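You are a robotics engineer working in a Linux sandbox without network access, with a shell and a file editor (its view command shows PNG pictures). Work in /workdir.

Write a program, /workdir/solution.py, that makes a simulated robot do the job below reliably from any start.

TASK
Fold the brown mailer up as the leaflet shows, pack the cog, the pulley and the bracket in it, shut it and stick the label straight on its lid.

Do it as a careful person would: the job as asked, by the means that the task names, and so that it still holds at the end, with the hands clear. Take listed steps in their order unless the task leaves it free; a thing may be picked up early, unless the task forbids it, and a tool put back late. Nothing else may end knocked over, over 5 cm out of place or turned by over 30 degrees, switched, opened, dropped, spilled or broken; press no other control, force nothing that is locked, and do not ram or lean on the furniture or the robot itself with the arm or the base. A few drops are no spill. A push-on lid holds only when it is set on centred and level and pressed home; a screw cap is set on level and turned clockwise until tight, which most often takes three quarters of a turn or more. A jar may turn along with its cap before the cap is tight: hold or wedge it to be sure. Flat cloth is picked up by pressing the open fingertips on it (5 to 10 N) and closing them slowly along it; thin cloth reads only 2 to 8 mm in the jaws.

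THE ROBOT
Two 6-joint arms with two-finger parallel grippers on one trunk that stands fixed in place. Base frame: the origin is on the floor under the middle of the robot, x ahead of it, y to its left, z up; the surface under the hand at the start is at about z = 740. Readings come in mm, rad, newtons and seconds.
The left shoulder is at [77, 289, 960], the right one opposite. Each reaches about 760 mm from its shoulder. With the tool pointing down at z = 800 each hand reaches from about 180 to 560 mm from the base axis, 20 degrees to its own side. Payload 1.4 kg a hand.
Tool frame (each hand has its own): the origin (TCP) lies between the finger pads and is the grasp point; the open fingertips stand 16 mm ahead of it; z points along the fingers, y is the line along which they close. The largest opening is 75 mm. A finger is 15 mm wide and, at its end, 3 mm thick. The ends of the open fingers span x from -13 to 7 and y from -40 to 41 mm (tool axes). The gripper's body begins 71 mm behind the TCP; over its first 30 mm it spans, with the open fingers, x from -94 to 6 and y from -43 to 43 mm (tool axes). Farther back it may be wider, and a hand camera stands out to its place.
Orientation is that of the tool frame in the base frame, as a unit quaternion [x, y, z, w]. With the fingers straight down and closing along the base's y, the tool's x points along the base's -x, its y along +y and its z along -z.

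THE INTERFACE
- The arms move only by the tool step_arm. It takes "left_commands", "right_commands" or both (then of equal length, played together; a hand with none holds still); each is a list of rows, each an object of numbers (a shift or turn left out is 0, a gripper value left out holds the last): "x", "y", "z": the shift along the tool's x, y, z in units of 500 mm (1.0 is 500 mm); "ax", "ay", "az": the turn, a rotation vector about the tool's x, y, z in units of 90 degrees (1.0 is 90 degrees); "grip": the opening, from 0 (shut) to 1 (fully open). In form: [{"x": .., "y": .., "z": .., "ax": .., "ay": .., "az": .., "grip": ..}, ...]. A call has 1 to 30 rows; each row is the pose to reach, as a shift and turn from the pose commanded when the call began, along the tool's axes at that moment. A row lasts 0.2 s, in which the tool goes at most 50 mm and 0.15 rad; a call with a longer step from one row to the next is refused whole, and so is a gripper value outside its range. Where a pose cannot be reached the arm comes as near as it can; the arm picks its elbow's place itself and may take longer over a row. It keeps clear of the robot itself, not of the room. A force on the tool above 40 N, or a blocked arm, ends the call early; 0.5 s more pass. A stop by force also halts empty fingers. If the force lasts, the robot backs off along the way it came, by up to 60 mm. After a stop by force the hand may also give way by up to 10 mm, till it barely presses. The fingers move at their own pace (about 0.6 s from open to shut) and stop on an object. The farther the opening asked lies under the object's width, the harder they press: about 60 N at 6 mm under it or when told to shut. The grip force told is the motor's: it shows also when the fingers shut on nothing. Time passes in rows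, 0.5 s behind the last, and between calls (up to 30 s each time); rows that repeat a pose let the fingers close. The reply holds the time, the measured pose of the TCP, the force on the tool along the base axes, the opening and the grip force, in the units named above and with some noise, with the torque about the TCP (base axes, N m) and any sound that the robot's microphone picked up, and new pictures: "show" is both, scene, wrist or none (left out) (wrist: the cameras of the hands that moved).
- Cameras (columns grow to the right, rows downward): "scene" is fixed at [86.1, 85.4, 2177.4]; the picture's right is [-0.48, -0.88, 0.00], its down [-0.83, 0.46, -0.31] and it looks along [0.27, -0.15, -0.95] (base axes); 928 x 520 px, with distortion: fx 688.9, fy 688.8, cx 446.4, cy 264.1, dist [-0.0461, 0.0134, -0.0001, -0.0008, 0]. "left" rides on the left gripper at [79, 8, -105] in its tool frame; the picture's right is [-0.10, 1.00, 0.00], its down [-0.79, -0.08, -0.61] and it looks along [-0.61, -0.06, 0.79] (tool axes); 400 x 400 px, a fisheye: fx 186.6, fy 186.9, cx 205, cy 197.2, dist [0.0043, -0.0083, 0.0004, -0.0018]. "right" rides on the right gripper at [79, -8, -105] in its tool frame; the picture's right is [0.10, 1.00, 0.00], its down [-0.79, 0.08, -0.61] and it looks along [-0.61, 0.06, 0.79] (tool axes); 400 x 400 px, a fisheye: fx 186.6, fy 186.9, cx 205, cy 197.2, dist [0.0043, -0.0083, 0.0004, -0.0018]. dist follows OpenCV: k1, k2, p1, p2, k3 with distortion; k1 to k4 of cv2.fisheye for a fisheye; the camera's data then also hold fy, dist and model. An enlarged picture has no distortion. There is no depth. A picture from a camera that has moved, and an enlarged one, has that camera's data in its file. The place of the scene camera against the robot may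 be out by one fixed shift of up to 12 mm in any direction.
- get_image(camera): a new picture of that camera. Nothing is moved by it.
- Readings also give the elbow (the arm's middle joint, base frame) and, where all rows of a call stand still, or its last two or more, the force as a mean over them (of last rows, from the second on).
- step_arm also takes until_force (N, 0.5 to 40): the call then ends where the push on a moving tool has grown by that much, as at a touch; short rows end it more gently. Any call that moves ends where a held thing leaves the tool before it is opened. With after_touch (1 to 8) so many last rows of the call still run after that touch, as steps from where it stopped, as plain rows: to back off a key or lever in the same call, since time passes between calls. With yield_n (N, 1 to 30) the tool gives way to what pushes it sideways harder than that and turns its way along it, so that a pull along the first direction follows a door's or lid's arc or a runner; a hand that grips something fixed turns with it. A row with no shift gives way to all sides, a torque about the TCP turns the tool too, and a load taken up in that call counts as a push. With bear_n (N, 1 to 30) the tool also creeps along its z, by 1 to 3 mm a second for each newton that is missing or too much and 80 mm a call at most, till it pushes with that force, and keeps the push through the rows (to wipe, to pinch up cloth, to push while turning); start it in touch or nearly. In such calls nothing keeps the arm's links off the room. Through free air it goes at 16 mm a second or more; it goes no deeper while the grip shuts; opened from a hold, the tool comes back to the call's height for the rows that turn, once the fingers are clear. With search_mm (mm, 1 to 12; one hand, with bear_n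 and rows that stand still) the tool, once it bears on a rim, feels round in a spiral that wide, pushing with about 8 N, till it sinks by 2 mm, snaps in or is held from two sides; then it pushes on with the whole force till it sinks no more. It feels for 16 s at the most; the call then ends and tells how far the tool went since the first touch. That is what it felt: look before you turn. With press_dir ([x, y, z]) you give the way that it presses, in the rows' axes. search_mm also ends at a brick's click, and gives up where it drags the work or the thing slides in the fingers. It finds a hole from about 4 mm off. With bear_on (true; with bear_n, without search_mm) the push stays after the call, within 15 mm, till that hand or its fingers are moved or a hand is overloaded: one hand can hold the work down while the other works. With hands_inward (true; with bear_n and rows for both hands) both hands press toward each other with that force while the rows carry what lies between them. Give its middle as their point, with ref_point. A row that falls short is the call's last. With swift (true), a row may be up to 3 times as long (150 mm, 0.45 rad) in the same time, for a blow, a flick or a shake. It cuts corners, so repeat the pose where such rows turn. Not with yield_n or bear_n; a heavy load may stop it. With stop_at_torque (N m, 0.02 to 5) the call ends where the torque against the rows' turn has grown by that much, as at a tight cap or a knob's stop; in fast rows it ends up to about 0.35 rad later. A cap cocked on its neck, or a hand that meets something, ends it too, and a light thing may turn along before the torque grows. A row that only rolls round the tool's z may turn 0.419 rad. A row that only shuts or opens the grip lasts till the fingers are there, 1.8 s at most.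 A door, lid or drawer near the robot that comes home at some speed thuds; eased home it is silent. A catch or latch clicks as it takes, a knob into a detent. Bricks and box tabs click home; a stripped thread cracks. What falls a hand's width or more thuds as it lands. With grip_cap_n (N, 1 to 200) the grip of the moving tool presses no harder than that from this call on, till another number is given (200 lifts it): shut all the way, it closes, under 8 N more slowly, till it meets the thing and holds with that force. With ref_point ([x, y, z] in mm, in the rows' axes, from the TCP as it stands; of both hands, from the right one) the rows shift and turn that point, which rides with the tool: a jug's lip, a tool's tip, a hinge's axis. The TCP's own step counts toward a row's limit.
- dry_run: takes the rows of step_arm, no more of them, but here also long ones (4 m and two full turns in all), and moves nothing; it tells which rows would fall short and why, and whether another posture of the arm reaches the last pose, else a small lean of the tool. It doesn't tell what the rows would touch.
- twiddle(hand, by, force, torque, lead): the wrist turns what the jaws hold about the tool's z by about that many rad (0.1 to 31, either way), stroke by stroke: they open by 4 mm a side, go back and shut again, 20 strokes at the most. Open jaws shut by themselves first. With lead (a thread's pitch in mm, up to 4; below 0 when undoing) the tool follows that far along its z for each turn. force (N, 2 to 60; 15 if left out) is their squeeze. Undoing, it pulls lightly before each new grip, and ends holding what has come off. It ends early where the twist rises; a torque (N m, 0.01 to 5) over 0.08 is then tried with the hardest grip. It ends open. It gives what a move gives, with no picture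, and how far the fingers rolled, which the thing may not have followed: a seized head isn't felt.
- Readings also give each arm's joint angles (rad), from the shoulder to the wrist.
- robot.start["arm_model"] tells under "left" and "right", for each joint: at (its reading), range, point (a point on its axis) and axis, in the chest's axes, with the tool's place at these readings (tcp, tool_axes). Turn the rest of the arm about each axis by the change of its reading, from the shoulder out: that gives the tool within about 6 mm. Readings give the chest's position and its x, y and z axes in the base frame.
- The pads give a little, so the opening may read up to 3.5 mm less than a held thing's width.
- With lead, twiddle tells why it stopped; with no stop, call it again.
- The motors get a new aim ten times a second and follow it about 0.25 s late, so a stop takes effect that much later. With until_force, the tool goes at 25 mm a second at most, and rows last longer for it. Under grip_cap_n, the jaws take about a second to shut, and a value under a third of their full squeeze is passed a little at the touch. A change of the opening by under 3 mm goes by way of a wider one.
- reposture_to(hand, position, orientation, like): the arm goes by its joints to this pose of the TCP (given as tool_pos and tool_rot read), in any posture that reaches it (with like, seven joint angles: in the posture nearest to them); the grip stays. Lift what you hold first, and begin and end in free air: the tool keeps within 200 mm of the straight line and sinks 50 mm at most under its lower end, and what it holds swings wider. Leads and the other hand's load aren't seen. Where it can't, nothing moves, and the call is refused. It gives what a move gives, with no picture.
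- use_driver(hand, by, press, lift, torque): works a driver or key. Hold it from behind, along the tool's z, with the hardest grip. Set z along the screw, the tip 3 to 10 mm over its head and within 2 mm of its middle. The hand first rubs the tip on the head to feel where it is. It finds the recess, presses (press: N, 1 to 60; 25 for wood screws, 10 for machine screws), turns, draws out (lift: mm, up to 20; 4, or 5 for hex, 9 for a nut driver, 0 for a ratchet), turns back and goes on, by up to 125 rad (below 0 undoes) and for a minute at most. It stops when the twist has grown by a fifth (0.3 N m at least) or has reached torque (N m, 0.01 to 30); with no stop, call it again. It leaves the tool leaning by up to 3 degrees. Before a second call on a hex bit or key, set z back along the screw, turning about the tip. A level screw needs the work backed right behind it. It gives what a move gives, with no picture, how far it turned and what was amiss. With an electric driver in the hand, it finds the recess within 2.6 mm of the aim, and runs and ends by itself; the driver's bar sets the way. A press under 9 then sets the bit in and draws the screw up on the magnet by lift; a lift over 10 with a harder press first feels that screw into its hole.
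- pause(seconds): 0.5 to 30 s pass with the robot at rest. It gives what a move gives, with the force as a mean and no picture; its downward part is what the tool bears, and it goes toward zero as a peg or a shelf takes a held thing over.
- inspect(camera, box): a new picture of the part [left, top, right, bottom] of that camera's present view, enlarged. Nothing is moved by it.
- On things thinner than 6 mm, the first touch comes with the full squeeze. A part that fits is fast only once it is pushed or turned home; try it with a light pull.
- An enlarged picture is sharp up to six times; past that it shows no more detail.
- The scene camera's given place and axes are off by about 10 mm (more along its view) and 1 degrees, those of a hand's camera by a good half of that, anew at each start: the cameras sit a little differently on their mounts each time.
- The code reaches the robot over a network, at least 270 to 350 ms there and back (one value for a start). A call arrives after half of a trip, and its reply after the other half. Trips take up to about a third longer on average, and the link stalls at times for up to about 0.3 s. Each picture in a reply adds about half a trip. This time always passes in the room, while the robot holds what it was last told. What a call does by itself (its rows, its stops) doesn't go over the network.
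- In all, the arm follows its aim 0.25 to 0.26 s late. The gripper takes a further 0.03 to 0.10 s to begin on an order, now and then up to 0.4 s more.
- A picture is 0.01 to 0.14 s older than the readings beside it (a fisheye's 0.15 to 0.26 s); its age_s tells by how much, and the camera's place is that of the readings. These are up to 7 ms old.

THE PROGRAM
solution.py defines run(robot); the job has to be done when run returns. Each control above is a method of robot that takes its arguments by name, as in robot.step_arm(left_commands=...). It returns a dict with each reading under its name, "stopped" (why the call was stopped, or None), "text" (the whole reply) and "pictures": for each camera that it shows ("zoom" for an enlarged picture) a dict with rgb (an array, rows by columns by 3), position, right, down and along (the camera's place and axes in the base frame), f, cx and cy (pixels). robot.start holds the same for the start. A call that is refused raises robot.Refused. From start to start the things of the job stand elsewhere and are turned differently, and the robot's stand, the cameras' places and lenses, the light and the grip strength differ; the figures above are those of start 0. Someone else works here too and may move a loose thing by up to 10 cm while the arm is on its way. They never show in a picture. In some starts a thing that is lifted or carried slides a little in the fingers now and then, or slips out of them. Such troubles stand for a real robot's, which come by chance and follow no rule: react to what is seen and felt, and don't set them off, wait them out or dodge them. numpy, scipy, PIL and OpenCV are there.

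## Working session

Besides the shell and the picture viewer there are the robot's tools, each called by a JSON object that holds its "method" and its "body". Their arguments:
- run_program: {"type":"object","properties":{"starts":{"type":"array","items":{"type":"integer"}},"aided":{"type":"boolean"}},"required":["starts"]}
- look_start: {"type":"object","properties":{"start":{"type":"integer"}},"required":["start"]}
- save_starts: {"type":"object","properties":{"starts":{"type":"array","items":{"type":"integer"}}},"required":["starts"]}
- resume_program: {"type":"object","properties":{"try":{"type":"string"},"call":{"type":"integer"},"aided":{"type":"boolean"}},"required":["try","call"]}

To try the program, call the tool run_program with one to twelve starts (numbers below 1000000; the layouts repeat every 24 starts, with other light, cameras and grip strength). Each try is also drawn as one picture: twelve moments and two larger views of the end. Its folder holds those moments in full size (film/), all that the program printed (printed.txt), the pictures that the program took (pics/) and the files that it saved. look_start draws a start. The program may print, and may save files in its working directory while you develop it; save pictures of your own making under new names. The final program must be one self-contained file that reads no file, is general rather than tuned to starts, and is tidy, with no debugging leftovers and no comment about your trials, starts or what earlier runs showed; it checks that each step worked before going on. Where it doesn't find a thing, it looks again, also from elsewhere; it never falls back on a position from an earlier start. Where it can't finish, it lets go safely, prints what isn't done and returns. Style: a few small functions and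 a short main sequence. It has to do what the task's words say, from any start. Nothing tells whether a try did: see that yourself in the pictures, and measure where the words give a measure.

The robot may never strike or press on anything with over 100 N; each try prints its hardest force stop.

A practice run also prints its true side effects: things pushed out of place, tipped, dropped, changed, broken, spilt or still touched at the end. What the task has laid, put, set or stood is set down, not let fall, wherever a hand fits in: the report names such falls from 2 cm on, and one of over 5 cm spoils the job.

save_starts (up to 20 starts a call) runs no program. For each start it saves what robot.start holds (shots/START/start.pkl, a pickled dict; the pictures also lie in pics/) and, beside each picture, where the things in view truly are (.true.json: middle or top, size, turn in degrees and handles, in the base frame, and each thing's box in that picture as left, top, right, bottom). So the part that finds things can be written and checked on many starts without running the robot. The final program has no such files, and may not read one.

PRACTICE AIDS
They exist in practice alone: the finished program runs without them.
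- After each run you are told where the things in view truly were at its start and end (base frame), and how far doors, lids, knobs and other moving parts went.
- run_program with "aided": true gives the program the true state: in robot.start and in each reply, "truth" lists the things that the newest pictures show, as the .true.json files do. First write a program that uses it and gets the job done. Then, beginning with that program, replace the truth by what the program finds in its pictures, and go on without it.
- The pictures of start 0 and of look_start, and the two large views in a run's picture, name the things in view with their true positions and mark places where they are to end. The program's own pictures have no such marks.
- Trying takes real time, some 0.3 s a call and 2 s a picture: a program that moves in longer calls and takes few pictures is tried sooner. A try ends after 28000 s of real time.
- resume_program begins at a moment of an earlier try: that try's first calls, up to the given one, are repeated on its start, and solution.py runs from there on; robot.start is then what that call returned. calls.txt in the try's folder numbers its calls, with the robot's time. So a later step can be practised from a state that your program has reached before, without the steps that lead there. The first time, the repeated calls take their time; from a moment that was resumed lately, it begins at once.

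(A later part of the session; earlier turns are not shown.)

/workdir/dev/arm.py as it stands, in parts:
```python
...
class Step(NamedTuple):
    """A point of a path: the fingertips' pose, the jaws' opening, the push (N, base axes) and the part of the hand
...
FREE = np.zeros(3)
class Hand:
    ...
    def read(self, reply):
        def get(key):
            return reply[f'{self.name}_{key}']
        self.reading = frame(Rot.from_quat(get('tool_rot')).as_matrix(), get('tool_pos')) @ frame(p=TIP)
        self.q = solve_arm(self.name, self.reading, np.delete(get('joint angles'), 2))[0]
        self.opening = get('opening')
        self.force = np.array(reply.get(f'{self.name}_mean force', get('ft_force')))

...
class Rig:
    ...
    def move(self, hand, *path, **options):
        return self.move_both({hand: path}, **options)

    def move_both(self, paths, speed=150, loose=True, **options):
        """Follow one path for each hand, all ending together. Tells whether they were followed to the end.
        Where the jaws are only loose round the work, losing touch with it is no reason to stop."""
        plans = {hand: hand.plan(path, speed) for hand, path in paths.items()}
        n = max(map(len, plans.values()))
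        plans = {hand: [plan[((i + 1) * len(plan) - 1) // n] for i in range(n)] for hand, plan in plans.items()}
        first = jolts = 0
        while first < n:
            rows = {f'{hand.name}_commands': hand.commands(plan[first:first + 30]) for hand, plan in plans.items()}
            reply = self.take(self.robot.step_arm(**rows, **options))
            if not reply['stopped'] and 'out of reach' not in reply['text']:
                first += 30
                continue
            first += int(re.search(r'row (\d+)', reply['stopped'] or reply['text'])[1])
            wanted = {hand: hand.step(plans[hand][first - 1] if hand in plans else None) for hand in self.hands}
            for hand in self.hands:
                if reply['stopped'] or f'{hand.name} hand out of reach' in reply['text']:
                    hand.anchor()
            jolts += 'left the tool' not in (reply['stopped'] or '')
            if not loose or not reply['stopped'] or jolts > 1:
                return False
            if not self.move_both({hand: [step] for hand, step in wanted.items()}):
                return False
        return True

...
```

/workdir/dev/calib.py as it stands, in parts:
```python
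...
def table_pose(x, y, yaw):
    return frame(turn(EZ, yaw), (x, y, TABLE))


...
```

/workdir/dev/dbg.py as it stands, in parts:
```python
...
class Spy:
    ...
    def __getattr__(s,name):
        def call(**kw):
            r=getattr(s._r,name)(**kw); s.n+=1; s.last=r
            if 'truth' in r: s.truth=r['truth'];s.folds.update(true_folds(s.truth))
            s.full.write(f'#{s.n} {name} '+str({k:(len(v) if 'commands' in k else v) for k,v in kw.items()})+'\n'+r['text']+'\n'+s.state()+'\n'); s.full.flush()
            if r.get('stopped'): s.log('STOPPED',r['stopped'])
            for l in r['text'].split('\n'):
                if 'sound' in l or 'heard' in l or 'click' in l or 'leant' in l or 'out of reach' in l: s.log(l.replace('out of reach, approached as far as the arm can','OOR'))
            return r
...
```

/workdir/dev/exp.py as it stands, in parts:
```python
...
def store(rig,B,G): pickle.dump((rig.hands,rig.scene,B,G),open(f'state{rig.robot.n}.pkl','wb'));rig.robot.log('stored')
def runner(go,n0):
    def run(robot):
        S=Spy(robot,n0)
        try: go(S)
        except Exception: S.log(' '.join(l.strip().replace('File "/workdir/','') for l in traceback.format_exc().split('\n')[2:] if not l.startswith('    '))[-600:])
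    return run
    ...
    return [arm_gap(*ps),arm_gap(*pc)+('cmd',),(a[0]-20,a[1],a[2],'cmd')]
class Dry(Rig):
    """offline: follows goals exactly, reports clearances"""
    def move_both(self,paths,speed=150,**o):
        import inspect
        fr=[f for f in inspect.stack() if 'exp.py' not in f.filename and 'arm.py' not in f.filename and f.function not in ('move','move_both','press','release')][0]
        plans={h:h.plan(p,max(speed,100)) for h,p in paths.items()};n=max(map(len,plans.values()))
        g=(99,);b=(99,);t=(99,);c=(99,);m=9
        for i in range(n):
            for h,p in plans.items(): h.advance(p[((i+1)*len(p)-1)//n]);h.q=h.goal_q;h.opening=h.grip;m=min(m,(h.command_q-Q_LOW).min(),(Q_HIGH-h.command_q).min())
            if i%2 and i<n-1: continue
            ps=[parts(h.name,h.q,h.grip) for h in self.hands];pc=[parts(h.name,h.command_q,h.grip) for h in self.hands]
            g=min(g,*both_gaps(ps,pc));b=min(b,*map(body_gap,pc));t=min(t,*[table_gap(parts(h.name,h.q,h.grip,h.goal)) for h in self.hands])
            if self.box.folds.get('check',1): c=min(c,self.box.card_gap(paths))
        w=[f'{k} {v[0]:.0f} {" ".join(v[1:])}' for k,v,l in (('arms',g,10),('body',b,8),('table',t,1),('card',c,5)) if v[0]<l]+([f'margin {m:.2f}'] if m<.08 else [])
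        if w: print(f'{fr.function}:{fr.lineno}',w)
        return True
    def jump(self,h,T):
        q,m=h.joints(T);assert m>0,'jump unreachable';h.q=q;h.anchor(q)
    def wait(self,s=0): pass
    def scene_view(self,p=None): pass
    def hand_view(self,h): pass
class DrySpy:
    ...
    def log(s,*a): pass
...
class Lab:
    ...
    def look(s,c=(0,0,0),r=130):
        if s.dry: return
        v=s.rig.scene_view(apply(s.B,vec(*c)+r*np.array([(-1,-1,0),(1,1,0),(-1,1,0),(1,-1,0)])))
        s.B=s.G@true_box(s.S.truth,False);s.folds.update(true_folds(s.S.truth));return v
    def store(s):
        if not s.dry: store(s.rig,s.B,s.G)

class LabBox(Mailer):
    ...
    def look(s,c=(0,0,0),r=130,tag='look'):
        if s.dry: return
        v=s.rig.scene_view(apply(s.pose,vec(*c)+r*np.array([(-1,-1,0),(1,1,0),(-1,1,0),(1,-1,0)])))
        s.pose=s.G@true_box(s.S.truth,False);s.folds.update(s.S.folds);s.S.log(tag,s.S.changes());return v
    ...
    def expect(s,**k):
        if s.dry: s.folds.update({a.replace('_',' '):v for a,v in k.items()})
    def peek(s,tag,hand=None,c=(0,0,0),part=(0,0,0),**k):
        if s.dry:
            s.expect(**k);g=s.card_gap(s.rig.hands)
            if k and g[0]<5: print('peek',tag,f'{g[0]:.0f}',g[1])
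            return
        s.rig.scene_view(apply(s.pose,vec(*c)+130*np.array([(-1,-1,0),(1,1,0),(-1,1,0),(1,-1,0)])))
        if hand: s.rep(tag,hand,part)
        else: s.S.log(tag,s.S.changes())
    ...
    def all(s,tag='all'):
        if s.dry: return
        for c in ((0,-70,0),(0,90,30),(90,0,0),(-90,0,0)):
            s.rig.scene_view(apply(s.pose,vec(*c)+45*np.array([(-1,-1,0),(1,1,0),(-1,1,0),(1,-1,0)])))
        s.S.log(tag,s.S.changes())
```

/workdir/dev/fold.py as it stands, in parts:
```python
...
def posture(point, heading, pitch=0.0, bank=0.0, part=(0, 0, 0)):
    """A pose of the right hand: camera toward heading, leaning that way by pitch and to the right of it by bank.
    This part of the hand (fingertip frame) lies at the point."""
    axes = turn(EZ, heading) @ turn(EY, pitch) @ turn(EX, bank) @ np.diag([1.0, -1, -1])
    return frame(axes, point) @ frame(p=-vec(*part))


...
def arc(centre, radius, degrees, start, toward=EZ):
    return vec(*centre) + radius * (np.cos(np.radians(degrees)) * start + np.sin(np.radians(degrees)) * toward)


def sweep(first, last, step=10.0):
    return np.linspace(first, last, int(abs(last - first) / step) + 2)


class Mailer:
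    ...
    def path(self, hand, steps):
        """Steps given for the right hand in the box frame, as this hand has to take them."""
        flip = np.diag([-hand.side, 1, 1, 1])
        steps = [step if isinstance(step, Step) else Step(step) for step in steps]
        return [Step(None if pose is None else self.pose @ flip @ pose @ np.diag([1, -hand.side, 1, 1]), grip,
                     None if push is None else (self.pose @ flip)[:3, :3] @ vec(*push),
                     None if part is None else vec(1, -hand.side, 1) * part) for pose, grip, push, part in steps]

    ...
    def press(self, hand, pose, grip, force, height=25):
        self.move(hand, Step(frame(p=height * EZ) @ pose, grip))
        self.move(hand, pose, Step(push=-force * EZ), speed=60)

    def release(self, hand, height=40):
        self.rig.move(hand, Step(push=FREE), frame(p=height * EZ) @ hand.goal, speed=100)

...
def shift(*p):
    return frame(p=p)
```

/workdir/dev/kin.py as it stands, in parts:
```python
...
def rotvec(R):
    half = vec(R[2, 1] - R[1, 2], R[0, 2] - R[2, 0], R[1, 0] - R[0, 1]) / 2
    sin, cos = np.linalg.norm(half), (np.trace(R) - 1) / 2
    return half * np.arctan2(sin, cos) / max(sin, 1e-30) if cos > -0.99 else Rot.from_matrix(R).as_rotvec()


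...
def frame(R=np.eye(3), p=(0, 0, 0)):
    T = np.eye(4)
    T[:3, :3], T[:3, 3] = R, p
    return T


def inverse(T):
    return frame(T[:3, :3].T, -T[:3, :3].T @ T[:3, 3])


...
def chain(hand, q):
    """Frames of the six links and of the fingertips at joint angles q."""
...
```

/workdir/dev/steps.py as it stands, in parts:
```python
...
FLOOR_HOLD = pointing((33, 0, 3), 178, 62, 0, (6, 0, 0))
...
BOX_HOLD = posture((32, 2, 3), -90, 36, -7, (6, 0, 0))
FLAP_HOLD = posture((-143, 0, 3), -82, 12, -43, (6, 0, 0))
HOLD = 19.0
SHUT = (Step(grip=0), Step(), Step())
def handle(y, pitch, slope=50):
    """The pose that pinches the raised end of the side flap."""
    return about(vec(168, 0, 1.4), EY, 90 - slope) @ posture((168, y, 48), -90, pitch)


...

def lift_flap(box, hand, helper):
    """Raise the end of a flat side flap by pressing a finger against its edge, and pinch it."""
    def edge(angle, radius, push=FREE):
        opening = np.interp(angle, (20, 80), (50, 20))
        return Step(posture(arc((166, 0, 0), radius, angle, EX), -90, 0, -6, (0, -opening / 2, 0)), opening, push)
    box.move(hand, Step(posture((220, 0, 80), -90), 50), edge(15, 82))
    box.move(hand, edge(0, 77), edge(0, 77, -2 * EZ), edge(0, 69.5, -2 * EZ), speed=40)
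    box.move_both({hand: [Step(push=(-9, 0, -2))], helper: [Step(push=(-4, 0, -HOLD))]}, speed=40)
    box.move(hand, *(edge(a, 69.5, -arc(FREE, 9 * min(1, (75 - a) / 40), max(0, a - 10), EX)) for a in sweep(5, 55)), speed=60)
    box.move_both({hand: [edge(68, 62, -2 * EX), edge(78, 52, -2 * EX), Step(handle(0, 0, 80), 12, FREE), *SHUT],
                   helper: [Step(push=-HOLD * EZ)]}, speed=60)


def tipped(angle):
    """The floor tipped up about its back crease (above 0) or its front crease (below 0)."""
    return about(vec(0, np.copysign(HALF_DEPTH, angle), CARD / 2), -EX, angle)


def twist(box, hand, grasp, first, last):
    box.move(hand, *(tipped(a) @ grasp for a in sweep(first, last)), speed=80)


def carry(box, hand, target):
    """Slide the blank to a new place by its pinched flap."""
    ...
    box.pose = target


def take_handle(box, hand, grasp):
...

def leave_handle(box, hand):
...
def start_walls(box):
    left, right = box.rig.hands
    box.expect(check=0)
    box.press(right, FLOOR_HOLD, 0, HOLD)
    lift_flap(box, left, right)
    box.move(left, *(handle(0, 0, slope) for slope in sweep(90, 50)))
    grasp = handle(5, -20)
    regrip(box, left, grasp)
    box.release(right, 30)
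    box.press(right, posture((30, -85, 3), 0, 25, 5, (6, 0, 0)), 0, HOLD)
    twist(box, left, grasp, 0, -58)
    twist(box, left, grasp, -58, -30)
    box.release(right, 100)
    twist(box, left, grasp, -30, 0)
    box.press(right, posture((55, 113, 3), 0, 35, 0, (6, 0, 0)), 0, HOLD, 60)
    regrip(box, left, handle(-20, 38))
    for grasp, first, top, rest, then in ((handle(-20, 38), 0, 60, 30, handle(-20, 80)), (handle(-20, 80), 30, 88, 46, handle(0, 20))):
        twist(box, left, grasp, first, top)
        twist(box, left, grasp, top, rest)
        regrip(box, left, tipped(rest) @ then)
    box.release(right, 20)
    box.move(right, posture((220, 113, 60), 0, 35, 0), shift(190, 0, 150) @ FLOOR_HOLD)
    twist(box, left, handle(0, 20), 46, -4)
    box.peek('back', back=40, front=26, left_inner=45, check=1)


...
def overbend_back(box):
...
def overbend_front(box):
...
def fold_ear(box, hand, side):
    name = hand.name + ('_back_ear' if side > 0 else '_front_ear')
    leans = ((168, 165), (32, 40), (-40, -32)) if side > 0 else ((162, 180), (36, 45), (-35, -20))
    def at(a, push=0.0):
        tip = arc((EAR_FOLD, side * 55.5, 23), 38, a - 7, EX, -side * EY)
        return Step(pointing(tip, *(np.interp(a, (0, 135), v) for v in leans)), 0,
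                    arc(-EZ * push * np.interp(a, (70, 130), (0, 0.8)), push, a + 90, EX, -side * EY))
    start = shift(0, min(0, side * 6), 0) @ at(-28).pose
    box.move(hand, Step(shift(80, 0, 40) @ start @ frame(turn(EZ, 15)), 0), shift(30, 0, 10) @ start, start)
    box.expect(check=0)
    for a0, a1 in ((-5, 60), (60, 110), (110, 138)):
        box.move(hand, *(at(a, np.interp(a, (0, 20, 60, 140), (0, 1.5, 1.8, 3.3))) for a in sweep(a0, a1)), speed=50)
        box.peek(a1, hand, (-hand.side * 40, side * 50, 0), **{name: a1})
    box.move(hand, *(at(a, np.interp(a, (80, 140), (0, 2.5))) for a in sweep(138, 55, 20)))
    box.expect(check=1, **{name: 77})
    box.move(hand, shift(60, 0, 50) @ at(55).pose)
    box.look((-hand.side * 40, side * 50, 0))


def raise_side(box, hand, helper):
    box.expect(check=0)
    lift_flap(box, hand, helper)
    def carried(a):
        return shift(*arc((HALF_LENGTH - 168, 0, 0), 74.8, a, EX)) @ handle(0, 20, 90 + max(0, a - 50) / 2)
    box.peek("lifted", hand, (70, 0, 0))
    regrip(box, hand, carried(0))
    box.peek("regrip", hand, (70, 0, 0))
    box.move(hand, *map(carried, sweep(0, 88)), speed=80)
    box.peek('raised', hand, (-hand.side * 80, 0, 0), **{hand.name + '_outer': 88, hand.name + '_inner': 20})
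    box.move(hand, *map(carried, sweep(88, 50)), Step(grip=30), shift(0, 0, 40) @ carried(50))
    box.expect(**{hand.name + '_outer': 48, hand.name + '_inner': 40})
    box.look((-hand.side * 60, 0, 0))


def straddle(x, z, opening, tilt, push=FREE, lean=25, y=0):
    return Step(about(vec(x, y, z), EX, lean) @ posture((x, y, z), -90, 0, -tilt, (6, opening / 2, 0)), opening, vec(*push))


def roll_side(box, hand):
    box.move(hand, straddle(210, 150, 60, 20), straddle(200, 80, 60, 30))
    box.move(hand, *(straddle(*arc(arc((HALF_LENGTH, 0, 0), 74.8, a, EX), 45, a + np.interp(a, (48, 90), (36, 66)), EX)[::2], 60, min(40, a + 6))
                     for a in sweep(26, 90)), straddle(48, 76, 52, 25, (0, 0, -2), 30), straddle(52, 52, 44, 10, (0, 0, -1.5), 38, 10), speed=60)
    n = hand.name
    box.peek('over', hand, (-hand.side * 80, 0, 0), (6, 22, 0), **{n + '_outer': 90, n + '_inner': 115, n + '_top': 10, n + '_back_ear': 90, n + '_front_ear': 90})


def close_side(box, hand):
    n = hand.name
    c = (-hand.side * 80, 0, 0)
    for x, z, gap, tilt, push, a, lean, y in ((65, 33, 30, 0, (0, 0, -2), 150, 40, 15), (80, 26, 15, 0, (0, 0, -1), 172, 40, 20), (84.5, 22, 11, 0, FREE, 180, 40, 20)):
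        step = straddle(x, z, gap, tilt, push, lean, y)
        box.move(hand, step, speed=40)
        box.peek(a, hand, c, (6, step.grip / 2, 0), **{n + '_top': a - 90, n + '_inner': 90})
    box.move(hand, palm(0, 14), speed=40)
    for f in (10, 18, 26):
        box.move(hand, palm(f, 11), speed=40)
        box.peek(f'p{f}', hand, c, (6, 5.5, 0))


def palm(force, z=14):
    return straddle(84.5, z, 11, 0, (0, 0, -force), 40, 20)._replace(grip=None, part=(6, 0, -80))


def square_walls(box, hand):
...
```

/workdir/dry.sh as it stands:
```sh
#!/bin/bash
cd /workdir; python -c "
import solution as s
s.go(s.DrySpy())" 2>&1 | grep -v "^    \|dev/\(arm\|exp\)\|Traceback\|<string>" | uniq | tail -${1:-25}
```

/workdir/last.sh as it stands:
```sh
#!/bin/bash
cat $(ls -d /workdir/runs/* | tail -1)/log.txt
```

```bash
cd /workdir; ./last.sh | cut -c1-200
```

```text
#420 look 
#429 lift 176 -0 47 | 177 -1 51 | F -0.1 0.3 1.2 | RI=58 RT=21
#430 STOPPED stopped in row 2 (left hand): the arm was blocked; the commanded pose is now the measured one
#431 STOPPED stopped in row 7 (left hand): the arm was blocked; the commanded pose is now the measured one
#432 STOPPED stopped in row 7 (left hand): the arm was blocked; the commanded pose is now the measured one
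#433 STOPPED stopped in row 7 (left hand): the arm was blocked; the commanded pose is now the measured one
#434 STOPPED stopped in row 7 (left hand): the arm was blocked; the commanded pose is now the measured one
#435 STOPPED stopped in row 7 (left hand): the arm was blocked; the commanded pose is now the measured one
#436 STOPPED stopped in row 7 (left hand): the arm was blocked; the commanded pose is now the measured one
#437 STOPPED stopped in row 8 (left hand): the arm was blocked; the commanded pose is now the measured one
#438 STOPPED stopped in row 8 (left hand): the arm was blocked; the commanded pose is now the measured one
#439 STOPPED stopped in row 8 (left hand): the arm was blocked; the commanded pose is now the measured one
#440 STOPPED stopped in row 8 (left hand): the arm was blocked; the commanded pose is now the measured one
#441 STOPPED stopped in row 8 (left hand): the arm was blocked; the commanded pose is now the measured one
#442 STOPPED stopped in row 8 (left hand): the arm was blocked; the commanded pose is now the measured one
#443 STOPPED stopped in row 8 (left hand): the arm was blocked; the commanded pose is now the measured one
#444 STOPPED stopped in row 8 (left hand): the arm was blocked; the commanded pose is now the measured one
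#445 STOPPED stopped in row 8 (left hand): the arm was blocked; the commanded pose is now the measured one
#446 STOPPED stopped in row 9 (left hand): the arm was blocked; the commanded pose is now the measured one
#447 STOPPED stopped in row 9 (left hand): the arm was blocked; the commanded pose is now the measured one
#448 STOPPED stopped in row 9 (left hand): the arm was blocked; the commanded pose is now the measured one
#451 6 176 0 49 | 173 1 51 | F -1.6 -0.3 -5.4 | RI=56 RT=23 X=371 Y=5
#453 10 176 0 49 | 173 1 51 | F -1.3 -1.5 -8.2 | RI=53 RT=25
#455 14 176 0 49 | 172 1 52 | F -3.1 -2.8 -13.3 | RI=49 RT=30
#457 18 176 0 49 | 172 3 54 | F -2.4 -1.1 -15.7 | RI=45 RT=34 X=373
#459 free 176 0 49 | 173 4 52 | F -1.6 2.2 -0.6 | RI=50 RT=30
#462 look RI=32 RT=15 X=382 Y=1 yaw=-89
#462 stored
#465 STOPPED stopped in row 8 (right hand): the arm was blocked; the commanded pose is now the measured one
#466 STOPPED stopped in row 5 (right hand): the arm was blocked; the commanded pose is now the measured one
#467 STOPPED stopped in row 5 (right hand): the arm was blocked; the commanded pose is now the measured one
#468 STOPPED stopped in row 5 (right hand): the arm was blocked; the commanded pose is now the measured one
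#469 STOPPED stopped in row 5 (right hand): the arm was blocked; the commanded pose is now the measured one
#470 STOPPED stopped in row 5 (right hand): the arm was blocked; the commanded pose is now the measured one
#471 STOPPED stopped in row 6 (right hand): the arm was blocked; the commanded pose is now the measured one
#472 STOPPED stopped in row 6 (right hand): the arm was blocked; the commanded pose is now the measured one
#473 STOPPED stopped in row 5 (right hand): the arm was blocked; the commanded pose is now the measured one
#474 STOPPED stopped in row 6 (right hand): the arm was blocked; the commanded pose is now the measured one
#475 STOPPED stopped in row 6 (right hand): the arm was blocked; the commanded pose is now the measured one
#476 STOPPED stopped in row 6 (right hand): the arm was blocked; the commanded pose is now the measured one
#477 STOPPED stopped in row 6 (right hand): the arm was blocked; the commanded pose is now the measured one
#478 STOPPED stopped in row 6 (right hand): the arm was blocked; the commanded pose is now the measured one
#479 STOPPED stopped in row 6 (right hand): the arm was blocked; the commanded pose is now the measured one
#480 STOPPED stopped in row 6 (right hand): the arm was blocked; the commanded pose is now the measured one
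#481 STOPPED stopped in row 6 (right hand): the arm was blocked; the commanded pose is now the measured one
#482 STOPPED stopped in row 6 (right hand): the arm was blocked; the commanded pose is now the measured one
#483 STOPPED stopped in row 6 (right hand): the arm was blocked; the commanded pose is now the measured one
#484 STOPPED stopped in row 6 (right hand): the arm was blocked; the commanded pose is now the measured one
#485 STOPPED stopped in row 6 (right hand): the arm was blocked; the commanded pose is now the measured one
#486 STOPPED stopped in row 6 (right hand): the arm was blocked; the commanded pose is now the measured one
#487 STOPPED stopped in row 6 (right hand): the arm was blocked; the commanded pose is now the measured one
#488 STOPPED stopped in row 6 (right hand): the arm was blocked; the commanded pose is now the measured one
#489 STOPPED stopped in row 6 (right hand): the arm was blocked; the commanded pose is now the measured one
#490 STOPPED stopped in row 6 (right hand): the arm was blocked; the commanded pose is now the measured one
#491 STOPPED stopped in row 6 (right hand): the arm was blocked; the commanded pose is now the measured one
#492 STOPPED stopped in row 6 (right hand): the arm was blocked; the commanded pose is now the measured one
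#493 STOPPED stopped in row 6 (right hand): the arm was blocked; the commanded pose is now the measured one
#494 STOPPED stopped in row 6 (right hand): the arm was blocked; the commanded pose is now the measured one
#495 STOPPED stopped in row 6 (right hand): the arm was blocked; the commanded pose is now the measured one
#496 STOPPED stopped in row 6 (right hand): the arm was blocked; the commanded pose is now the measured one
#497 STOPPED stopped in row 6 (right hand): the arm was blocked; the commanded pose is now the measured one
#498 STOPPED stopped in row 6 (right hand): the arm was blocked; the commanded pose is now the measured one
#499 STOPPED stopped in row 6 (right hand): the arm was blocked; the commanded pose is now the measured one
#500 STOPPED stopped in row 6 (right hand): the arm was blocked; the commanded pose is now the measured one
#501 STOPPED stopped in row 6 (right hand): the arm was blocked; the commanded pose is now the measured one
#502 STOPPED stopped in row 6 (right hand): the arm was blocked; the commanded pose is now the measured one
#503 STOPPED stopped in row 6 (right hand): the arm was blocked; the commanded pose is now the measured one
#504 STOPPED stopped in row 6 (right hand): the arm was blocked; the commanded pose is now the measured one
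#505 STOPPED stopped in row 6 (right hand): the arm was blocked; the commanded pose is now the measured one
#506 STOPPED stopped in row 6 (right hand): the arm was blocked; the commanded pose is now the measured one
#507 STOPPED stopped in row 6 (right hand): the arm was blocked; the commanded pose is now the measured one
#508 STOPPED stopped in row 6 (right hand): the arm was blocked; the commanded pose is now the measured one
#509 STOPPED stopped in row 6 (right hand): the arm was blocked; the commanded pose is now the measured one
#510 STOPPED stopped in row 6 (right hand): the arm was blocked; the commanded pose is now the measured one
#511 STOPPED stopped in row 6 (right hand): the arm was blocked; the commanded pose is now the measured one
#512 STOPPED stopped in row 6 (right hand): the arm was blocked; the commanded pose is now the measured one
#513 STOPPED stopped in row 6 (right hand): the arm was blocked; the commanded pose is now the measured one
#514 STOPPED stopped in row 6 (right hand): the arm was blocked; the commanded pose is now the measured one
#515 STOPPED stopped in row 6 (right hand): the arm was blocked; the commanded pose is now the measured one
#516 STOPPED stopped in row 6 (right hand): the arm was blocked; the commanded pose is now the measured one
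#517 STOPPED stopped in row 6 (right hand): the arm was blocked; the commanded pose is now the measured one
#518 STOPPED stopped in row 6 (right hand): the arm was blocked; the commanded pose is now the measured one
#519 STOPPED stopped in row 6 (right hand): the arm was blocked; the commanded pose is now the measured one
#520 STOPPED stopped in row 6 (right hand): the arm was blocked; the commanded pose is now the measured one
#521 STOPPED stopped in row 6 (right hand): the arm was blocked; the commanded pose is now the measured one
#522 STOPPED stopped in row 6 (right hand): the arm was blocked; the commanded pose is now the measured one
#523 STOPPED stopped in row 6 (right hand): the arm was blocked; the commanded pose is now the measured one
#524 STOPPED stopped in row 6 (right hand): the arm was blocked; the commanded pose is now the measured one
#525 STOPPED stopped in row 6 (right hand): the arm was blocked; the commanded pose is now the measured one
#526 STOPPED stopped in row 6 (right hand): the arm was blocked; the commanded pose is now the measured one
#527 STOPPED stopped in row 6 (right hand): the arm was blocked; the commanded pose is now the measured one
#528 STOPPED stopped in row 6 (right hand): the arm was blocked; the commanded pose is now the measured one
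#529 STOPPED stopped in row 6 (right hand): the arm was blocked; the commanded pose is now the measured one
#530 STOPPED stopped in row 6 (right hand): the arm was blocked; the commanded pose is now the measured one
#531 STOPPED stopped in row 6 (right hand): the arm was blocked; the commanded pose is now the measured one
#532 STOPPED stopped in row 6 (right hand): the arm was blocked; the commanded pose is now the measured one
#533 STOPPED stopped in row 5 (right hand): the arm was blocked; the commanded pose is now the measured one
#534 STOPPED stopped in row 6 (right hand): the arm was blocked; the commanded pose is now the measured one
#535 STOPPED stopped in row 6 (right hand): the arm was blocked; the commanded pose is now the measured one
#536 STOPPED stopped in row 6 (right hand): the arm was blocked; the commanded pose is now the measured one
#537 STOPPED stopped in row 6 (right hand): the arm was blocked; the commanded pose is now the measured one
#538 STOPPED stopped in row 6 (right hand): the arm was blocked; the commanded pose is now the measured one
#539 STOPPED stopped in row 6 (right hand): the arm was blocked; the commanded pose is now the measured one
#540 STOPPED stopped in row 6 (right hand): the arm was blocked; the commanded pose is now the measured one
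#541 STOPPED stopped in row 6 (right hand): the arm was blocked; the commanded pose is now the measured one
#542 STOPPED stopped in row 6 (right hand): the arm was blocked; the commanded pose is now the measured one
#543 STOPPED stopped in row 6 (right hand): the arm was blocked; the commanded pose is now the measured one
#544 STOPPED stopped in row 6 (right hand): the arm was blocked; the commanded pose is now the measured one
#545 STOPPED stopped in row 6 (right hand): the arm was blocked; the commanded pose is now the measured one
#546 STOPPED stopped in row 6 (right hand): the arm was blocked; the commanded pose is now the measured one
#547 STOPPED stopped in row 6 (right hand): the arm was blocked; the commanded pose is now the measured one
#548 STOPPED stopped in row 6 (right hand): the arm was blocked; the commanded pose is now the measured one
#549 STOPPED stopped in row 6 (right hand): the arm was blocked; the commanded pose is now the measured one
#550 STOPPED stopped in row 6 (right hand): the arm was blocked; the commanded pose is now the measured one
#551 STOPPED stopped in row 6 (right hand): the arm was blocked; the commanded pose is now the measured one
#552 STOPPED stopped in row 6 (right hand): the arm was blocked; the commanded pose is now the measured one
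#553 STOPPED stopped in row 6 (right hand): the arm was blocked; the commanded pose is now the measured one
#554 STOPPED stopped in row 6 (right hand): the arm was blocked; the commanded pose is now the measured one
#555 STOPPED stopped in row 5 (right hand): the arm was blocked; the commanded pose is now the measured one
#556 STOPPED stopped in row 6 (right hand): the arm was blocked; the commanded pose is now the measured one
#557 STOPPED stopped in row 6 (right hand): the arm was blocked; the commanded pose is now the measured one
#558 STOPPED stopped in row 6 (right hand): the arm was blocked; the commanded pose is now the measured one
#559 STOPPED stopped in row 6 (right hand): the arm was blocked; the commanded pose is now the measured one
#560 STOPPED stopped in row 6 (right hand): the arm was blocked; the commanded pose is now the measured one
#561 STOPPED stopped in row 6 (right hand): the arm was blocked; the commanded pose is now the measured one
#562 STOPPED stopped in row 6 (right hand): the arm was blocked; the commanded pose is now the measured one
#563 STOPPED stopped in row 6 (right hand): the arm was blocked; the commanded pose is now the measured one
#564 STOPPED stopped in row 6 (right hand): the arm was blocked (hand on something outside); the commanded pose is now the measured one
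#565 STOPPED stopped in row 5 (right hand): the arm was blocked; the commanded pose is now the measured one
#566 STOPPED stopped in row 6 (right hand): the arm was blocked; the commanded pose is now the measured one
#567 STOPPED stopped in row 6 (right hand): the arm was blocked; the commanded pose is now the measured one
#568 STOPPED stopped in row 6 (right hand): the arm was blocked; the commanded pose is now the measured one
#569 STOPPED stopped in row 6 (right hand): the arm was blocked; the commanded pose is now the measured one
#570 STOPPED stopped in row 6 (right hand): the arm was blocked; the commanded pose is now the measured one
#571 STOPPED stopped in row 6 (right hand): the arm was blocked; the commanded pose is now the measured one
#572 STOPPED stopped in row 6 (right hand): the arm was blocked; the commanded pose is now the measured one
#573 STOPPED stopped in row 6 (right hand): the arm was blocked; the commanded pose is now the measured one
#574 STOPPED stopped in row 6 (right hand): the arm was blocked; the commanded pose is now the measured one
#575 STOPPED stopped in row 6 (right hand): the arm was blocked; the commanded pose is now the measured one
#576 STOPPED stopped in row 6 (right hand): the arm was blocked; the commanded pose is now the measured one
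#577 STOPPED stopped in row 6 (right hand): the arm was blocked; the commanded pose is now the measured one
#578 STOPPED stopped in row 6 (right hand): the arm was blocked; the commanded pose is now the measured one
#579 STOPPED stopped in row 6 (right hand): the arm was blocked; the commanded pose is now the measured one
#580 STOPPED stopped in row 6 (right hand): the arm was blocked; the commanded pose is now the measured one
< truncated lines 145-904 >
...ht hand): the arm was blocked (hand on something outside); the commanded pose is now the measured one
#1341 STOPPED stopped in row 6 (right hand): the arm was blocked (hand on something outside); the commanded pose is now the measured one
#1342 STOPPED stopped in row 6 (right hand): the arm was blocked (hand on something outside); the commanded pose is now the measured one
#1343 STOPPED stopped in row 6 (right hand): the arm was blocked (hand on something outside); the commanded pose is now the measured one
#1344 STOPPED stopped in row 6 (right hand): the arm was blocked (hand on something outside); the commanded pose is now the measured one
#1345 STOPPED stopped in row 6 (right hand): the arm was blocked (hand on something outside); the commanded pose is now the measured one
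#1346 STOPPED stopped in row 6 (right hand): the arm was blocked (hand on something outside); the commanded pose is now the measured one
#1347 STOPPED stopped in row 6 (right hand): the arm was blocked (hand on something outside); the commanded pose is now the measured one
#1348 STOPPED stopped in row 6 (right hand): the arm was blocked (hand on something outside); the commanded pose is now the measured one
#1349 STOPPED stopped in row 6 (right hand): the arm was blocked (hand on something outside); the commanded pose is now the measured one
#1350 STOPPED stopped in row 6 (right hand): the arm was blocked (hand on something outside); the commanded pose is now the measured one
#1351 STOPPED stopped in row 6 (right hand): the arm was blocked (hand on something outside); the commanded pose is now the measured one
#1352 STOPPED stopped in row 6 (right hand): the arm was blocked (hand on something outside); the commanded pose is now the measured one
#1353 STOPPED stopped in row 6 (right hand): the arm was blocked (hand on something outside); the commanded pose is now the measured one
#1354 STOPPED stopped in row 6 (right hand): the arm was blocked (hand on something outside); the commanded pose is now the measured one
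#1355 STOPPED stopped in row 6 (right hand): the arm was blocked (hand on something outside); the commanded pose is now the measured one
#1356 STOPPED stopped in row 6 (right hand): the arm was blocked (hand on something outside); the commanded pose is now the measured one
#1357 STOPPED stopped in row 6 (right hand): the arm was blocked (hand on something outside); the commanded pose is now the measured one
#1358 STOPPED stopped in row 6 (right hand): the arm was blocked (hand on something outside); the commanded pose is now the measured one
#1359 STOPPED stopped in row 6 (right hand): the arm was blocked (hand on something outside); the commanded pose is now the measured one
#1360 STOPPED stopped in row 6 (right hand): the arm was blocked (hand on something outside); the commanded pose is now the measured one
#1361 STOPPED stopped in row 6 (right hand): the arm was blocked (hand on something outside); the commanded pose is now the measured one
#1362 STOPPED stopped in row 6 (right hand): the arm was blocked (hand on something outside); the commanded pose is now the measured one
#1363 STOPPED stopped in row 6 (right hand): the arm was blocked (hand on something outside); the commanded pose is now the measured one
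#1364 STOPPED stopped in row 6 (right hand): the arm was blocked (hand on something outside); the commanded pose is now the measured one
#1365 STOPPED stopped in row 6 (right hand): the arm was blocked (hand on something outside); the commanded pose is now the measured one
#1366 STOPPED stopped in row 6 (right hand): the arm was blocked (hand on something outside); the commanded pose is now the measured one
#1367 STOPPED stopped in row 6 (right hand): the arm was blocked (hand on something outside); the commanded pose is now the measured one
#1368 STOPPED stopped in row 6 (right hand): the arm was blocked (hand on something outside); the commanded pose is now the measured one
#1369 STOPPED stopped in row 6 (right hand): the arm was blocked (hand on something outside); the commanded pose is now the measured one
#1370 STOPPED stopped in row 6 (right hand): the arm was blocked (hand on something outside); the commanded pose is now the measured one
#1371 STOPPED stopped in row 6 (right hand): the arm was blocked (hand on something outside); the commanded pose is now the measured one
#1372 STOPPED stopped in row 6 (right hand): the arm was blocked (hand on something outside); the commanded pose is now the measured one
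#1373 STOPPED stopped in row 6 (right hand): the arm was blocked (hand on something outside); the commanded pose is now the measured one
#1374 STOPPED stopped in row 6 (right hand): the arm was blocked (hand on something outside); the commanded pose is now the measured one
#1375 STOPPED stopped in row 6 (right hand): the arm was blocked (hand on something outside); the commanded pose is now the measured one
#1376 STOPPED stopped in row 6 (right hand): the arm was blocked (hand on something outside); the commanded pose is now the measured one
#1377 STOPPED stopped in row 6 (right hand): the arm was blocked (hand on something outside); the commanded pose is now the measured one
#1378 STOPPED stopped in row 6 (right hand): the arm was blocked (hand on something outside); the commanded pose is now the measured one
#1379 STOPPED stopped in row 6 (right hand): the arm was blocked (hand on something outside); the commanded pose is now the measured one
#1380 STOPPED stopped in row 6 (right hand): the arm was blocked (hand on something outside); the commanded pose is now the measured one
#1381 STOPPED stopped in row 6 (right hand): the arm was blocked (hand on something outside); the commanded pose is now the measured one
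#1382 STOPPED stopped in row 6 (right hand): the arm was blocked (hand on something outside); the commanded pose is now the measured one
#1383 STOPPED stopped in row 6 (right hand): the arm was blocked (hand on something outside); the commanded pose is now the measured one
#1384 STOPPED stopped in row 6 (right hand): the arm was blocked (hand on something outside); the commanded pose is now the measured one
#1385 STOPPED stopped in row 6 (right hand): the arm was blocked (hand on something outside); the commanded pose is now the measured one
#1386 STOPPED stopped in row 6 (right hand): the arm was blocked (hand on something outside); the commanded pose is now the measured one
#1387 STOPPED stopped in row 6 (right hand): the arm was blocked (hand on something outside); the commanded pose is now the measured one
#1388 STOPPED stopped in row 6 (right hand): the arm was blocked (hand on something outside); the commanded pose is now the measured one
#1389 STOPPED stopped in row 6 (right hand): the arm was blocked (hand on something outside); the commanded pose is now the measured one
#1390 STOPPED stopped in row 6 (right hand): the arm was blocked (hand on something outside); the commanded pose is now the measured one
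#1391 STOPPED stopped in row 6 (right hand): the arm was blocked (hand on something outside); the commanded pose is now the measured one
#1392 STOPPED stopped in row 6 (right hand): the arm was blocked (hand on something outside); the commanded pose is now the measured one
#1393 STOPPED stopped in row 6 (right hand): the arm was blocked (hand on something outside); the commanded pose is now the measured one
#1394 STOPPED stopped in row 6 (right hand): the arm was blocked (hand on something outside); the commanded pose is now the measured one
#1395 STOPPED stopped in row 6 (right hand): the arm was blocked (hand on something outside); the commanded pose is now the measured one
#1396 STOPPED stopped in row 6 (right hand): the arm was blocked (hand on something outside); the commanded pose is now the measured one
#1397 STOPPED stopped in row 6 (right hand): the arm was blocked (hand on something outside); the commanded pose is now the measured one
#1398 STOPPED stopped in row 6 (right hand): the arm was blocked (hand on something outside); the commanded pose is now the measured one
#1399 STOPPED stopped in row 6 (right hand): the arm was blocked (hand on something outside); the commanded pose is now the measured one
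#1400 STOPPED stopped in row 6 (right hand): the arm was blocked (hand on something outside); the commanded pose is now the measured one
#1401 STOPPED stopped in row 6 (right hand): the arm was blocked (hand on something outside); the commanded pose is now the measured one
#1402 STOPPED stopped in row 6 (right hand): the arm was blocked (hand on something outside); the commanded pose is now the measured one
#1403 STOPPED stopped in row 6 (right hand): the arm was blocked (hand on something outside); the commanded pose is now the measured one
#1404 STOPPED stopped in row 6 (right hand): the arm was blocked (hand on something outside); the commanded pose is now the measured one
#1405 STOPPED stopped in row 6 (right hand): the arm was blocked (hand on something outside); the commanded pose is now the measured one
#1406 STOPPED stopped in row 6 (right hand): the arm was blocked (hand on something outside); the commanded pose is now the measured one
#1407 STOPPED stopped in row 6 (right hand): the arm was blocked (hand on something outside); the commanded pose is now the measured one
#1408 STOPPED stopped in row 6 (right hand): the arm was blocked (hand on something outside); the commanded pose is now the measured one
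#1409 STOPPED stopped in row 6 (right hand): the arm was blocked (hand on something outside); the commanded pose is now the measured one
#1410 STOPPED stopped in row 6 (right hand): the arm was blocked (hand on something outside); the commanded pose is now the measured one
#1411 STOPPED stopped in row 6 (right hand): the arm was blocked (hand on something outside); the commanded pose is now the measured one
#1412 STOPPED stopped in row 6 (right hand): the arm was blocked (hand on something outside); the commanded pose is now the measured one
#1413 STOPPED stopped in row 6 (right hand): the arm was blocked (hand on something outside); the commanded pose is now the measured one
#1414 STOPPED stopped in row 6 (right hand): the arm was blocked (hand on something outside); the commanded pose is now the measured one
#1415 STOPPED stopped in row 6 (right hand): the arm was blocked (hand on something outside); the commanded pose is now the measured one
#1416 STOPPED stopped in row 6 (right hand): the arm was blocked (hand on something outside); the commanded pose is now the measured one
#1417 STOPPED stopped in row 6 (right hand): the arm was blocked (hand on something outside); the commanded pose is now the measured one
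#1418 STOPPED stopped in row 6 (right hand): the arm was blocked (hand on something outside); the commanded pose is now the measured one
#1419 STOPPED stopped in row 6 (right hand): the arm was blocked (hand on something outside); the commanded pose is now the measured one
#1420 STOPPED stopped in row 6 (right hand): the arm was blocked (hand on something outside); the commanded pose is now the measured one
#1421 STOPPED stopped in row 6 (right hand): the arm was blocked (hand on something outside); the commanded pose is now the measured one
#1422 STOPPED stopped in row 6 (right hand): the arm was blocked (hand on something outside); the commanded pose is now the measured one
#1423 STOPPED stopped in row 6 (right hand): the arm was blocked (hand on something outside); the commanded pose is now the measured one
#1424 STOPPED stopped in row 6 (right hand): the arm was blocked (hand on something outside); the commanded pose is now the measured one
#1425 STOPPED stopped in row 6 (right hand): the arm was blocked (hand on something outside); the commanded pose is now the measured one
#1426 STOPPED stopped in row 6 (right hand): the arm was blocked (hand on something outside); the commanded pose is now the measured one
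#1427 STOPPED stopped in row 6 (right hand): the arm was blocked (hand on something outside); the commanded pose is now the measured one
#1428 STOPPED stopped in row 6 (right hand): the arm was blocked (hand on something outside); the commanded pose is now the measured one
#1429 STOPPED stopped in row 6 (right hand): the arm was blocked (hand on something outside); the commanded pose is now the measured one
#1430 STOPPED stopped in row 6 (right hand): the arm was blocked (hand on something outside); the commanded pose is now the measured one
#1431 STOPPED stopped in row 6 (right hand): the arm was blocked (hand on something outside); the commanded pose is now the measured one
#1432 STOPPED stopped in row 6 (right hand): the arm was blocked (hand on something outside); the commanded pose is now the measured one
#1433 STOPPED stopped in row 6 (right hand): the arm was blocked (hand on something outside); the commanded pose is now the measured one
#1434 STOPPED stopped in row 6 (right hand): the arm was blocked (hand on something outside); the commanded pose is now the measured one
#1435 STOPPED stopped in row 6 (right hand): the arm was blocked (hand on something outside); the commanded pose is now the measured one
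#1436 STOPPED stopped in row 6 (right hand): the arm was blocked (hand on something outside); the commanded pose is now the measured one
#1437 STOPPED stopped in row 6 (right hand): the arm was blocked (hand on something outside); the commanded pose is now the measured one
#1438 STOPPED stopped in row 6 (right hand): the arm was blocked (hand on something outside); the commanded pose is now the measured one
#1439 STOPPED stopped in row 6 (right hand): the arm was blocked (hand on something outside); the commanded pose is now the measured one
#1440 STOPPED stopped in row 6 (right hand): the arm was blocked (hand on something outside); the commanded pose is now the measured one
#1441 STOPPED stopped in row 6 (right hand): the arm was blocked (hand on something outside); the commanded pose is now the measured one
#1442 STOPPED stopped in row 6 (right hand): the arm was blocked (hand on something outside); the commanded pose is now the measured one
#1443 STOPPED stopped in row 6 (right hand): the arm was blocked (hand on something outside); the commanded pose is now the measured one
#1444 STOPPED stopped in row 6 (right hand): the arm was blocked (hand on something outside); the commanded pose is now the measured one
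#1445 STOPPED stopped in row 6 (right hand): the arm was blocked (hand on something outside); the commanded pose is now the measured one
#1446 STOPPED stopped in row 6 (right hand): the arm was blocked (hand on something outside); the commanded pose is now the measured one
#1447 STOPPED stopped in row 6 (right hand): the arm was blocked (hand on something outside); the commanded pose is now the measured one
#1447 line 9, in go dev/fold.py", line 45, in press dev/fold.py", line 38, in move dev/arm.py", line 154, in move dev/arm.py", line 177, in move_both dev/arm.py", line 177, in move_both dev/arm.py", l
```

```bash
cd /workdir; python - <<'E'
s=open('dev/arm.py').read()
s=s.replace("if not self.move_both({hand: [step] for hand, step in wanted.items()}):","if not self.move_both({hand: [step] for hand, step in wanted.items()}, loose=False):")
open('dev/arm.py','w').write(s)
s=open('dev/dbg.py').read()
s=s.replace("if r.get('stopped'): s.log('STOPPED',r['stopped'])","""if r.get('stopped'):
                s.log('STOP',r['stopped'].split(';')[0][11:].replace(' (the readings are from after the stop)',''));s.stops=s.__dict__.get('stops',0)+('left the tool' not in r['stopped'])
                assert s.stops<5,'too many stops'""")
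open('dev/dbg.py','w').write(s)
s=open('dev/exp.py').read()
s=s.replace("c=(99,);m=9","c=(99,);m=9;off=0").replace("            if i%2 and i<n-1: continue\n","            off=max(off,*(offset(h)[0] for h in plans))\n            if i%2 and i<n-1: continue\n").replace("+([f'margin {m:.2f}'] if m<.08 else [])","+([f'margin {m:.2f}'] if m<.08 else [])+([f'offset {off:.0f}'] if off>36 else [])")
s=s.replace("class Dry(Rig):","""def offset(h):
    D=inverse(chain(h.name,h.goal_q)[2]@frame(p=-TIP))@chain(h.name,h.command_q)[2]@frame(p=-TIP);return np.linalg.norm(D[:3,3]),np.linalg.norm(rotvec(D[:3,:3]))
class Dry(Rig):""")
open('dev/exp.py','w').write(s)
E
cat > last.sh <<'E'
#!/bin/bash
grep -v "stored$\|look $\|all $" $(ls -d /workdir/runs/* | tail -1)/log.txt | cut -c1-${2:-260} | head -${1:-70}; ls $(ls -d /workdir/runs/* | tail -1) | grep -o "state[0-9]*" | tr -d 'a-z' | tr '\n' ' '
E
python -c "
import sys; sys.path.insert(0,'dev')
from exp import *
m=LabBox(DrySpy(),'/workdir/runs/026_start14/state419.pkl');L,R=m.rig.hands;m.expect(check=0)
for h in (L,R):
  for P in (FLAP_HOLD,BOX_HOLD,FLOOR_HOLD):
    m.press(h,P,0,19);print(h.name,np.round(offset(h),2),(h.command_q-h.goal_q).round(2));m.release(h)
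  m.move(h,posture((220,0,90),-90))
" | grep -v "^<"
```

```text
left [131.25   0.38] [ 0.    0.13  0.06  0.16  0.19 -0.05]
left [113.33   0.36] [ 0.    0.1   0.06  0.19 -0.03 -0.01]
left [80.26  0.24] [-0.    0.1   0.06  0.07  0.08 -0.01]
right [141.75   0.41] [ 0.    0.13  0.07  0.2   0.16 -0.05]
right [109.49   0.35] [ 0.    0.1   0.06  0.18 -0.06 -0.  ]
right [86.18  0.26] [-0.    0.1   0.06  0.09  0.06 -0.  ]
```

```bash
cd /workdir; python - <<'E'
s=open('dev/exp.py').read()
s=s.replace("(offset(h)[0] for h in plans)","(max(offset(h)[0],offset(h)[1]*345) for h in plans)").replace("off>36","off>122")
open('dev/exp.py','w').write(s)
s=open('dev/steps.py').read()
i=s.index('def lift_flap');j=s.index('def tipped')
s=s[:i]+'''def lift_flap(box, hand, helper):
    """Raise the end of a flat side flap by pressing a finger against its edge, pinch it, and start both its creases."""
    def edge(angle, radius, push=FREE):
        opening = np.interp(angle, (20, 80), (50, 20))
        return Step(posture(arc((166, 0, 0), radius, angle, EX), -90, 0, -6, (0, -opening / 2, 0)), opening, push)
    c = (-hand.side * 150, 0, 0)
    box.expect(check=0)
    box.move_both({hand: [Step(posture((220, 0, 90), -90), 50)], helper: [Step(shift(120, 0, 90) @ FLAP_HOLD, 0)]})
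    box.press(helper, FLAP_HOLD, 0, 14)
    box.move(hand, edge(15, 82))
    box.move(hand, edge(0, 77), edge(0, 77, -2 * EZ), edge(0, 69.5, -2 * EZ), speed=40)
    box.move_both({hand: [Step(push=(-9, 0, -2))], helper: [Step(push=(-5, 0, -16))]}, speed=40)
    box.move(hand, *(edge(a, 69.5, -arc(FREE, 9 * min(1, (75 - a) / 40), max(0, a - 10), EX)) for a in sweep(5, 55)), speed=60)
    box.move_both({hand: [edge(68, 62, -2 * EX), edge(76, 52, -2 * EX), Step(handle(0, 0, 76), 12, FREE), *SHUT],
                   helper: [Step(push=-15 * EZ)]}, speed=60)
    box.peek('lift', hand, c)
    box.move(hand, *(Step(shift(-2, 0, 4) @ handle(0, 0, a), None, (-4, 0, 8)) for a in (76, 92)), speed=60)
    box.peek('pull', hand, c)
    box.move(hand, Step(push=FREE), *(handle(0, 0, a) for a in sweep(85, 50)))
    box.expect(**{hand.name + '_top': 20, hand.name + '_inner': 25})


'''+s[j:]
s=s.replace("""    box.expect(check=0)
    box.press(right, FLOOR_HOLD, 0, HOLD)
    lift_flap(box, left, right)
    box.move(left, *(handle(0, 0, slope) for slope in sweep(90, 50)))
""","""    lift_flap(box, right, left)
    leave_handle(box, right)
    box.release(left, 60)
    box.look((100, 0, 0))
    lift_flap(box, left, right)
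""")
i=s.index('def raise_side');j=s.index('def straddle')
s=s[:i]+'''def raise_side(box, hand):
    def carried(a):
        return shift(*arc((HALF_LENGTH - 168, 0, 0), 74.8, a, EX)) @ handle(-10, 25, np.interp(a, (0, 88), (50, 112)))
    box.expect(check=0)
    take_handle(box, hand, carried(0))
    box.move(hand, *map(carried, sweep(0, 88)), speed=80)
    box.peek('raised', hand, (-hand.side * 80, 0, 0), **{hand.name + '_outer': 88, hand.name + '_inner': 12, hand.name + '_top': 12})
    box.move(hand, *map(carried, sweep(88, 50)), Step(grip=30), shift(0, 0, 40) @ carried(50))
    box.expect(check=1, **{hand.name + '_outer': 46, hand.name + '_inner': 22, hand.name + '_top': 18})
    box.look((-hand.side * 60, 0, 0))


'''+s[j:]
open('dev/steps.py','w').write(s)
E
cat > solution.py <<'E'
import sys; sys.path.insert(0,'/workdir/dev')
from exp import *
def go(S):
    m=LabBox(S,'/workdir/runs/026_start14/state419.pkl');L,R=m.rig.hands
    c=(70,0,0);m.look()
    start_walls(m);m.look();carry(m,L,table_pose(392,10,-90));m.look();m.store()
    overbend_front(m);overbend_back(m);m.store()
    leave_handle(m,L)
    m.move(L,posture((200,-20,130),-90,20));m.look();m.press(L,BOX_HOLD,0,17,90);m.look(c);m.all();m.store()
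    fold_ear(m,R,1);fold_ear(m,R,-1);m.store()
    square_walls(m,R);m.all();m.store()
    raise_side(m,R);m.all();m.store()
    roll_side(m,R);m.all();m.store()
    close_side(m,R);m.all();m.store()
    m.move(R,Step(grip=30),Step(),straddle(75,35,30,0,lean=40),speed=80);m.look(c);m.all();m.store()
run=runner(go,419)
E
python - <<'E'
s=open('/workdir/dev/steps.py').read()
i=s.index("    box.move(hand, palm(0, 14), speed=40)");j=s.index('def palm')
s=s[:i]+"\n\n"+s[j:]
s=s.replace("(80, 26, 15, 0, (0, 0, -1), 172, 40, 20), (84.5, 22, 11, 0, FREE, 180, 40, 20)","(80, 32, 15, 0, (0, 0, -1), 172, 38, 15), (84.5, 30, 8, 0, FREE, 180, 38, 15)").replace("(65, 33, 30, 0, (0, 0, -2), 150, 40, 15)","(65, 36, 30, 0, (0, 0, -2), 150, 38, 15)")
open('/workdir/dev/steps.py','w').write(s)
E
./dry.sh
```

```text
lift_flap:36 ['arms 3 body body']
lift_flap:38 ['arms 3 body body']
overbend_front:139 ['arms 8 f-2 body']
overbend_front:142 ['arms 4 f-2 body']
overbend_front:142 ['arms 2 f-3 body']
overbend_front:144 ['arms 4 f-2 body']
fold_ear:159 ['card -1 r:body~right inner']
peek 110 1 r:cam~right inner
peek 138 -1 r:cam~right inner
peek 110 -0 r:cam~right inner
peek 138 -1 r:cam~right inner
peek back 4 l:f+2~lid
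peek front 3 l:body~front
raise_side:175 ['arms 1 j5 body']
peek raised 3 l:body~front
raise_side:177 ['arms 1 j5 body']
roll_side:188 ['card -1 r:f-2~right wing']
peek over 3 l:body~front
close_side:199 ['card 1 r:f-2~right top']
peek 150 3 l:body~front
close_side:199 ['card 1 r:f-2~right outer']
peek 172 1 r:f-2~right top
close_side:199 ['card -1 r:f-2~right top']
peek 180 -1 r:f-2~right top
go:15 ['card 3 r:f-2~right outer']
```

```bash
cd /workdir; python - <<'E'
s=open('dev/steps.py').read()
s=s.replace("for a in (76, 92))","for a in (76, 86))").replace("np.interp(a, (0, 88), (50, 112))","np.interp(a, (0, 88), (50, 102))").replace("'_inner': 12, hand.name + '_top': 12","'_inner': 7, hand.name + '_top': 7")
s=s.replace("    box.expect(check=0)\n    take_handle(box, hand, carried(0))","    box.expect(check=0)\n    take_handle(box, hand, carried(0))")
s=s.replace("def straddle(x, z, opening, tilt, push=FREE, lean=25, y=0):","def straddle(x, z, opening, tilt, push=FREE, lean=27, y=-12):")
s=s.replace("straddle(48, 76, 52, 25, (0, 0, -2), 30)","straddle(48, 76, 52, 25, (0, 0, -2), 30, -5)").replace("np.interp(a, (48, 90), (36, 66))","np.interp(a, (48, 90), (36, 62))")
s=s.replace("n + '_inner': 115, n + '_top': 10","n + '_inner': 55, n + '_top': 70")
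s=s.replace("    leans = ((168, 165), (32, 40), (-40, -32)) if side > 0 else ((162, 180), (36, 45), (-35, -20))","    leans = ((168, 165), (34, 43), (-40, -32)) if side > 0 else ((162, 180), (36, 48), (-35, -22))")
open('dev/steps.py','w').write(s)
E
./dry.sh | grep -v "l:body~front\|overbend_front"
```

```text
lift_flap:33 ['arms 9 f-2 body']
fold_ear:159 ['card -1 r:body~right wing']
peek 110 2 r:cam~right inner
peek 138 -1 r:body~right wing
peek 110 2 r:cam~right inner
peek 138 -0 r:cam~right inner
peek back 4 l:f+2~lid
roll_side:188 ['card -1 r:f-2~right inner']
close_side:199 ['card 5 r:f-2~right top']
close_side:199 ['card 1 r:f-2~right outer']
peek 172 1 r:f-2~right top
close_side:199 ['card -1 r:f-2~right top']
peek 180 -1 r:f-2~right top
go:15 ['card 3 r:f-2~right outer']
```

```bash
cd /workdir; sed -i 's/leans = ((168, 165), (34, 43), (-40, -32))/leans = ((168, 165), (32, 40), (-40, -32))/' dev/steps.py
```

```text
(no output)
```

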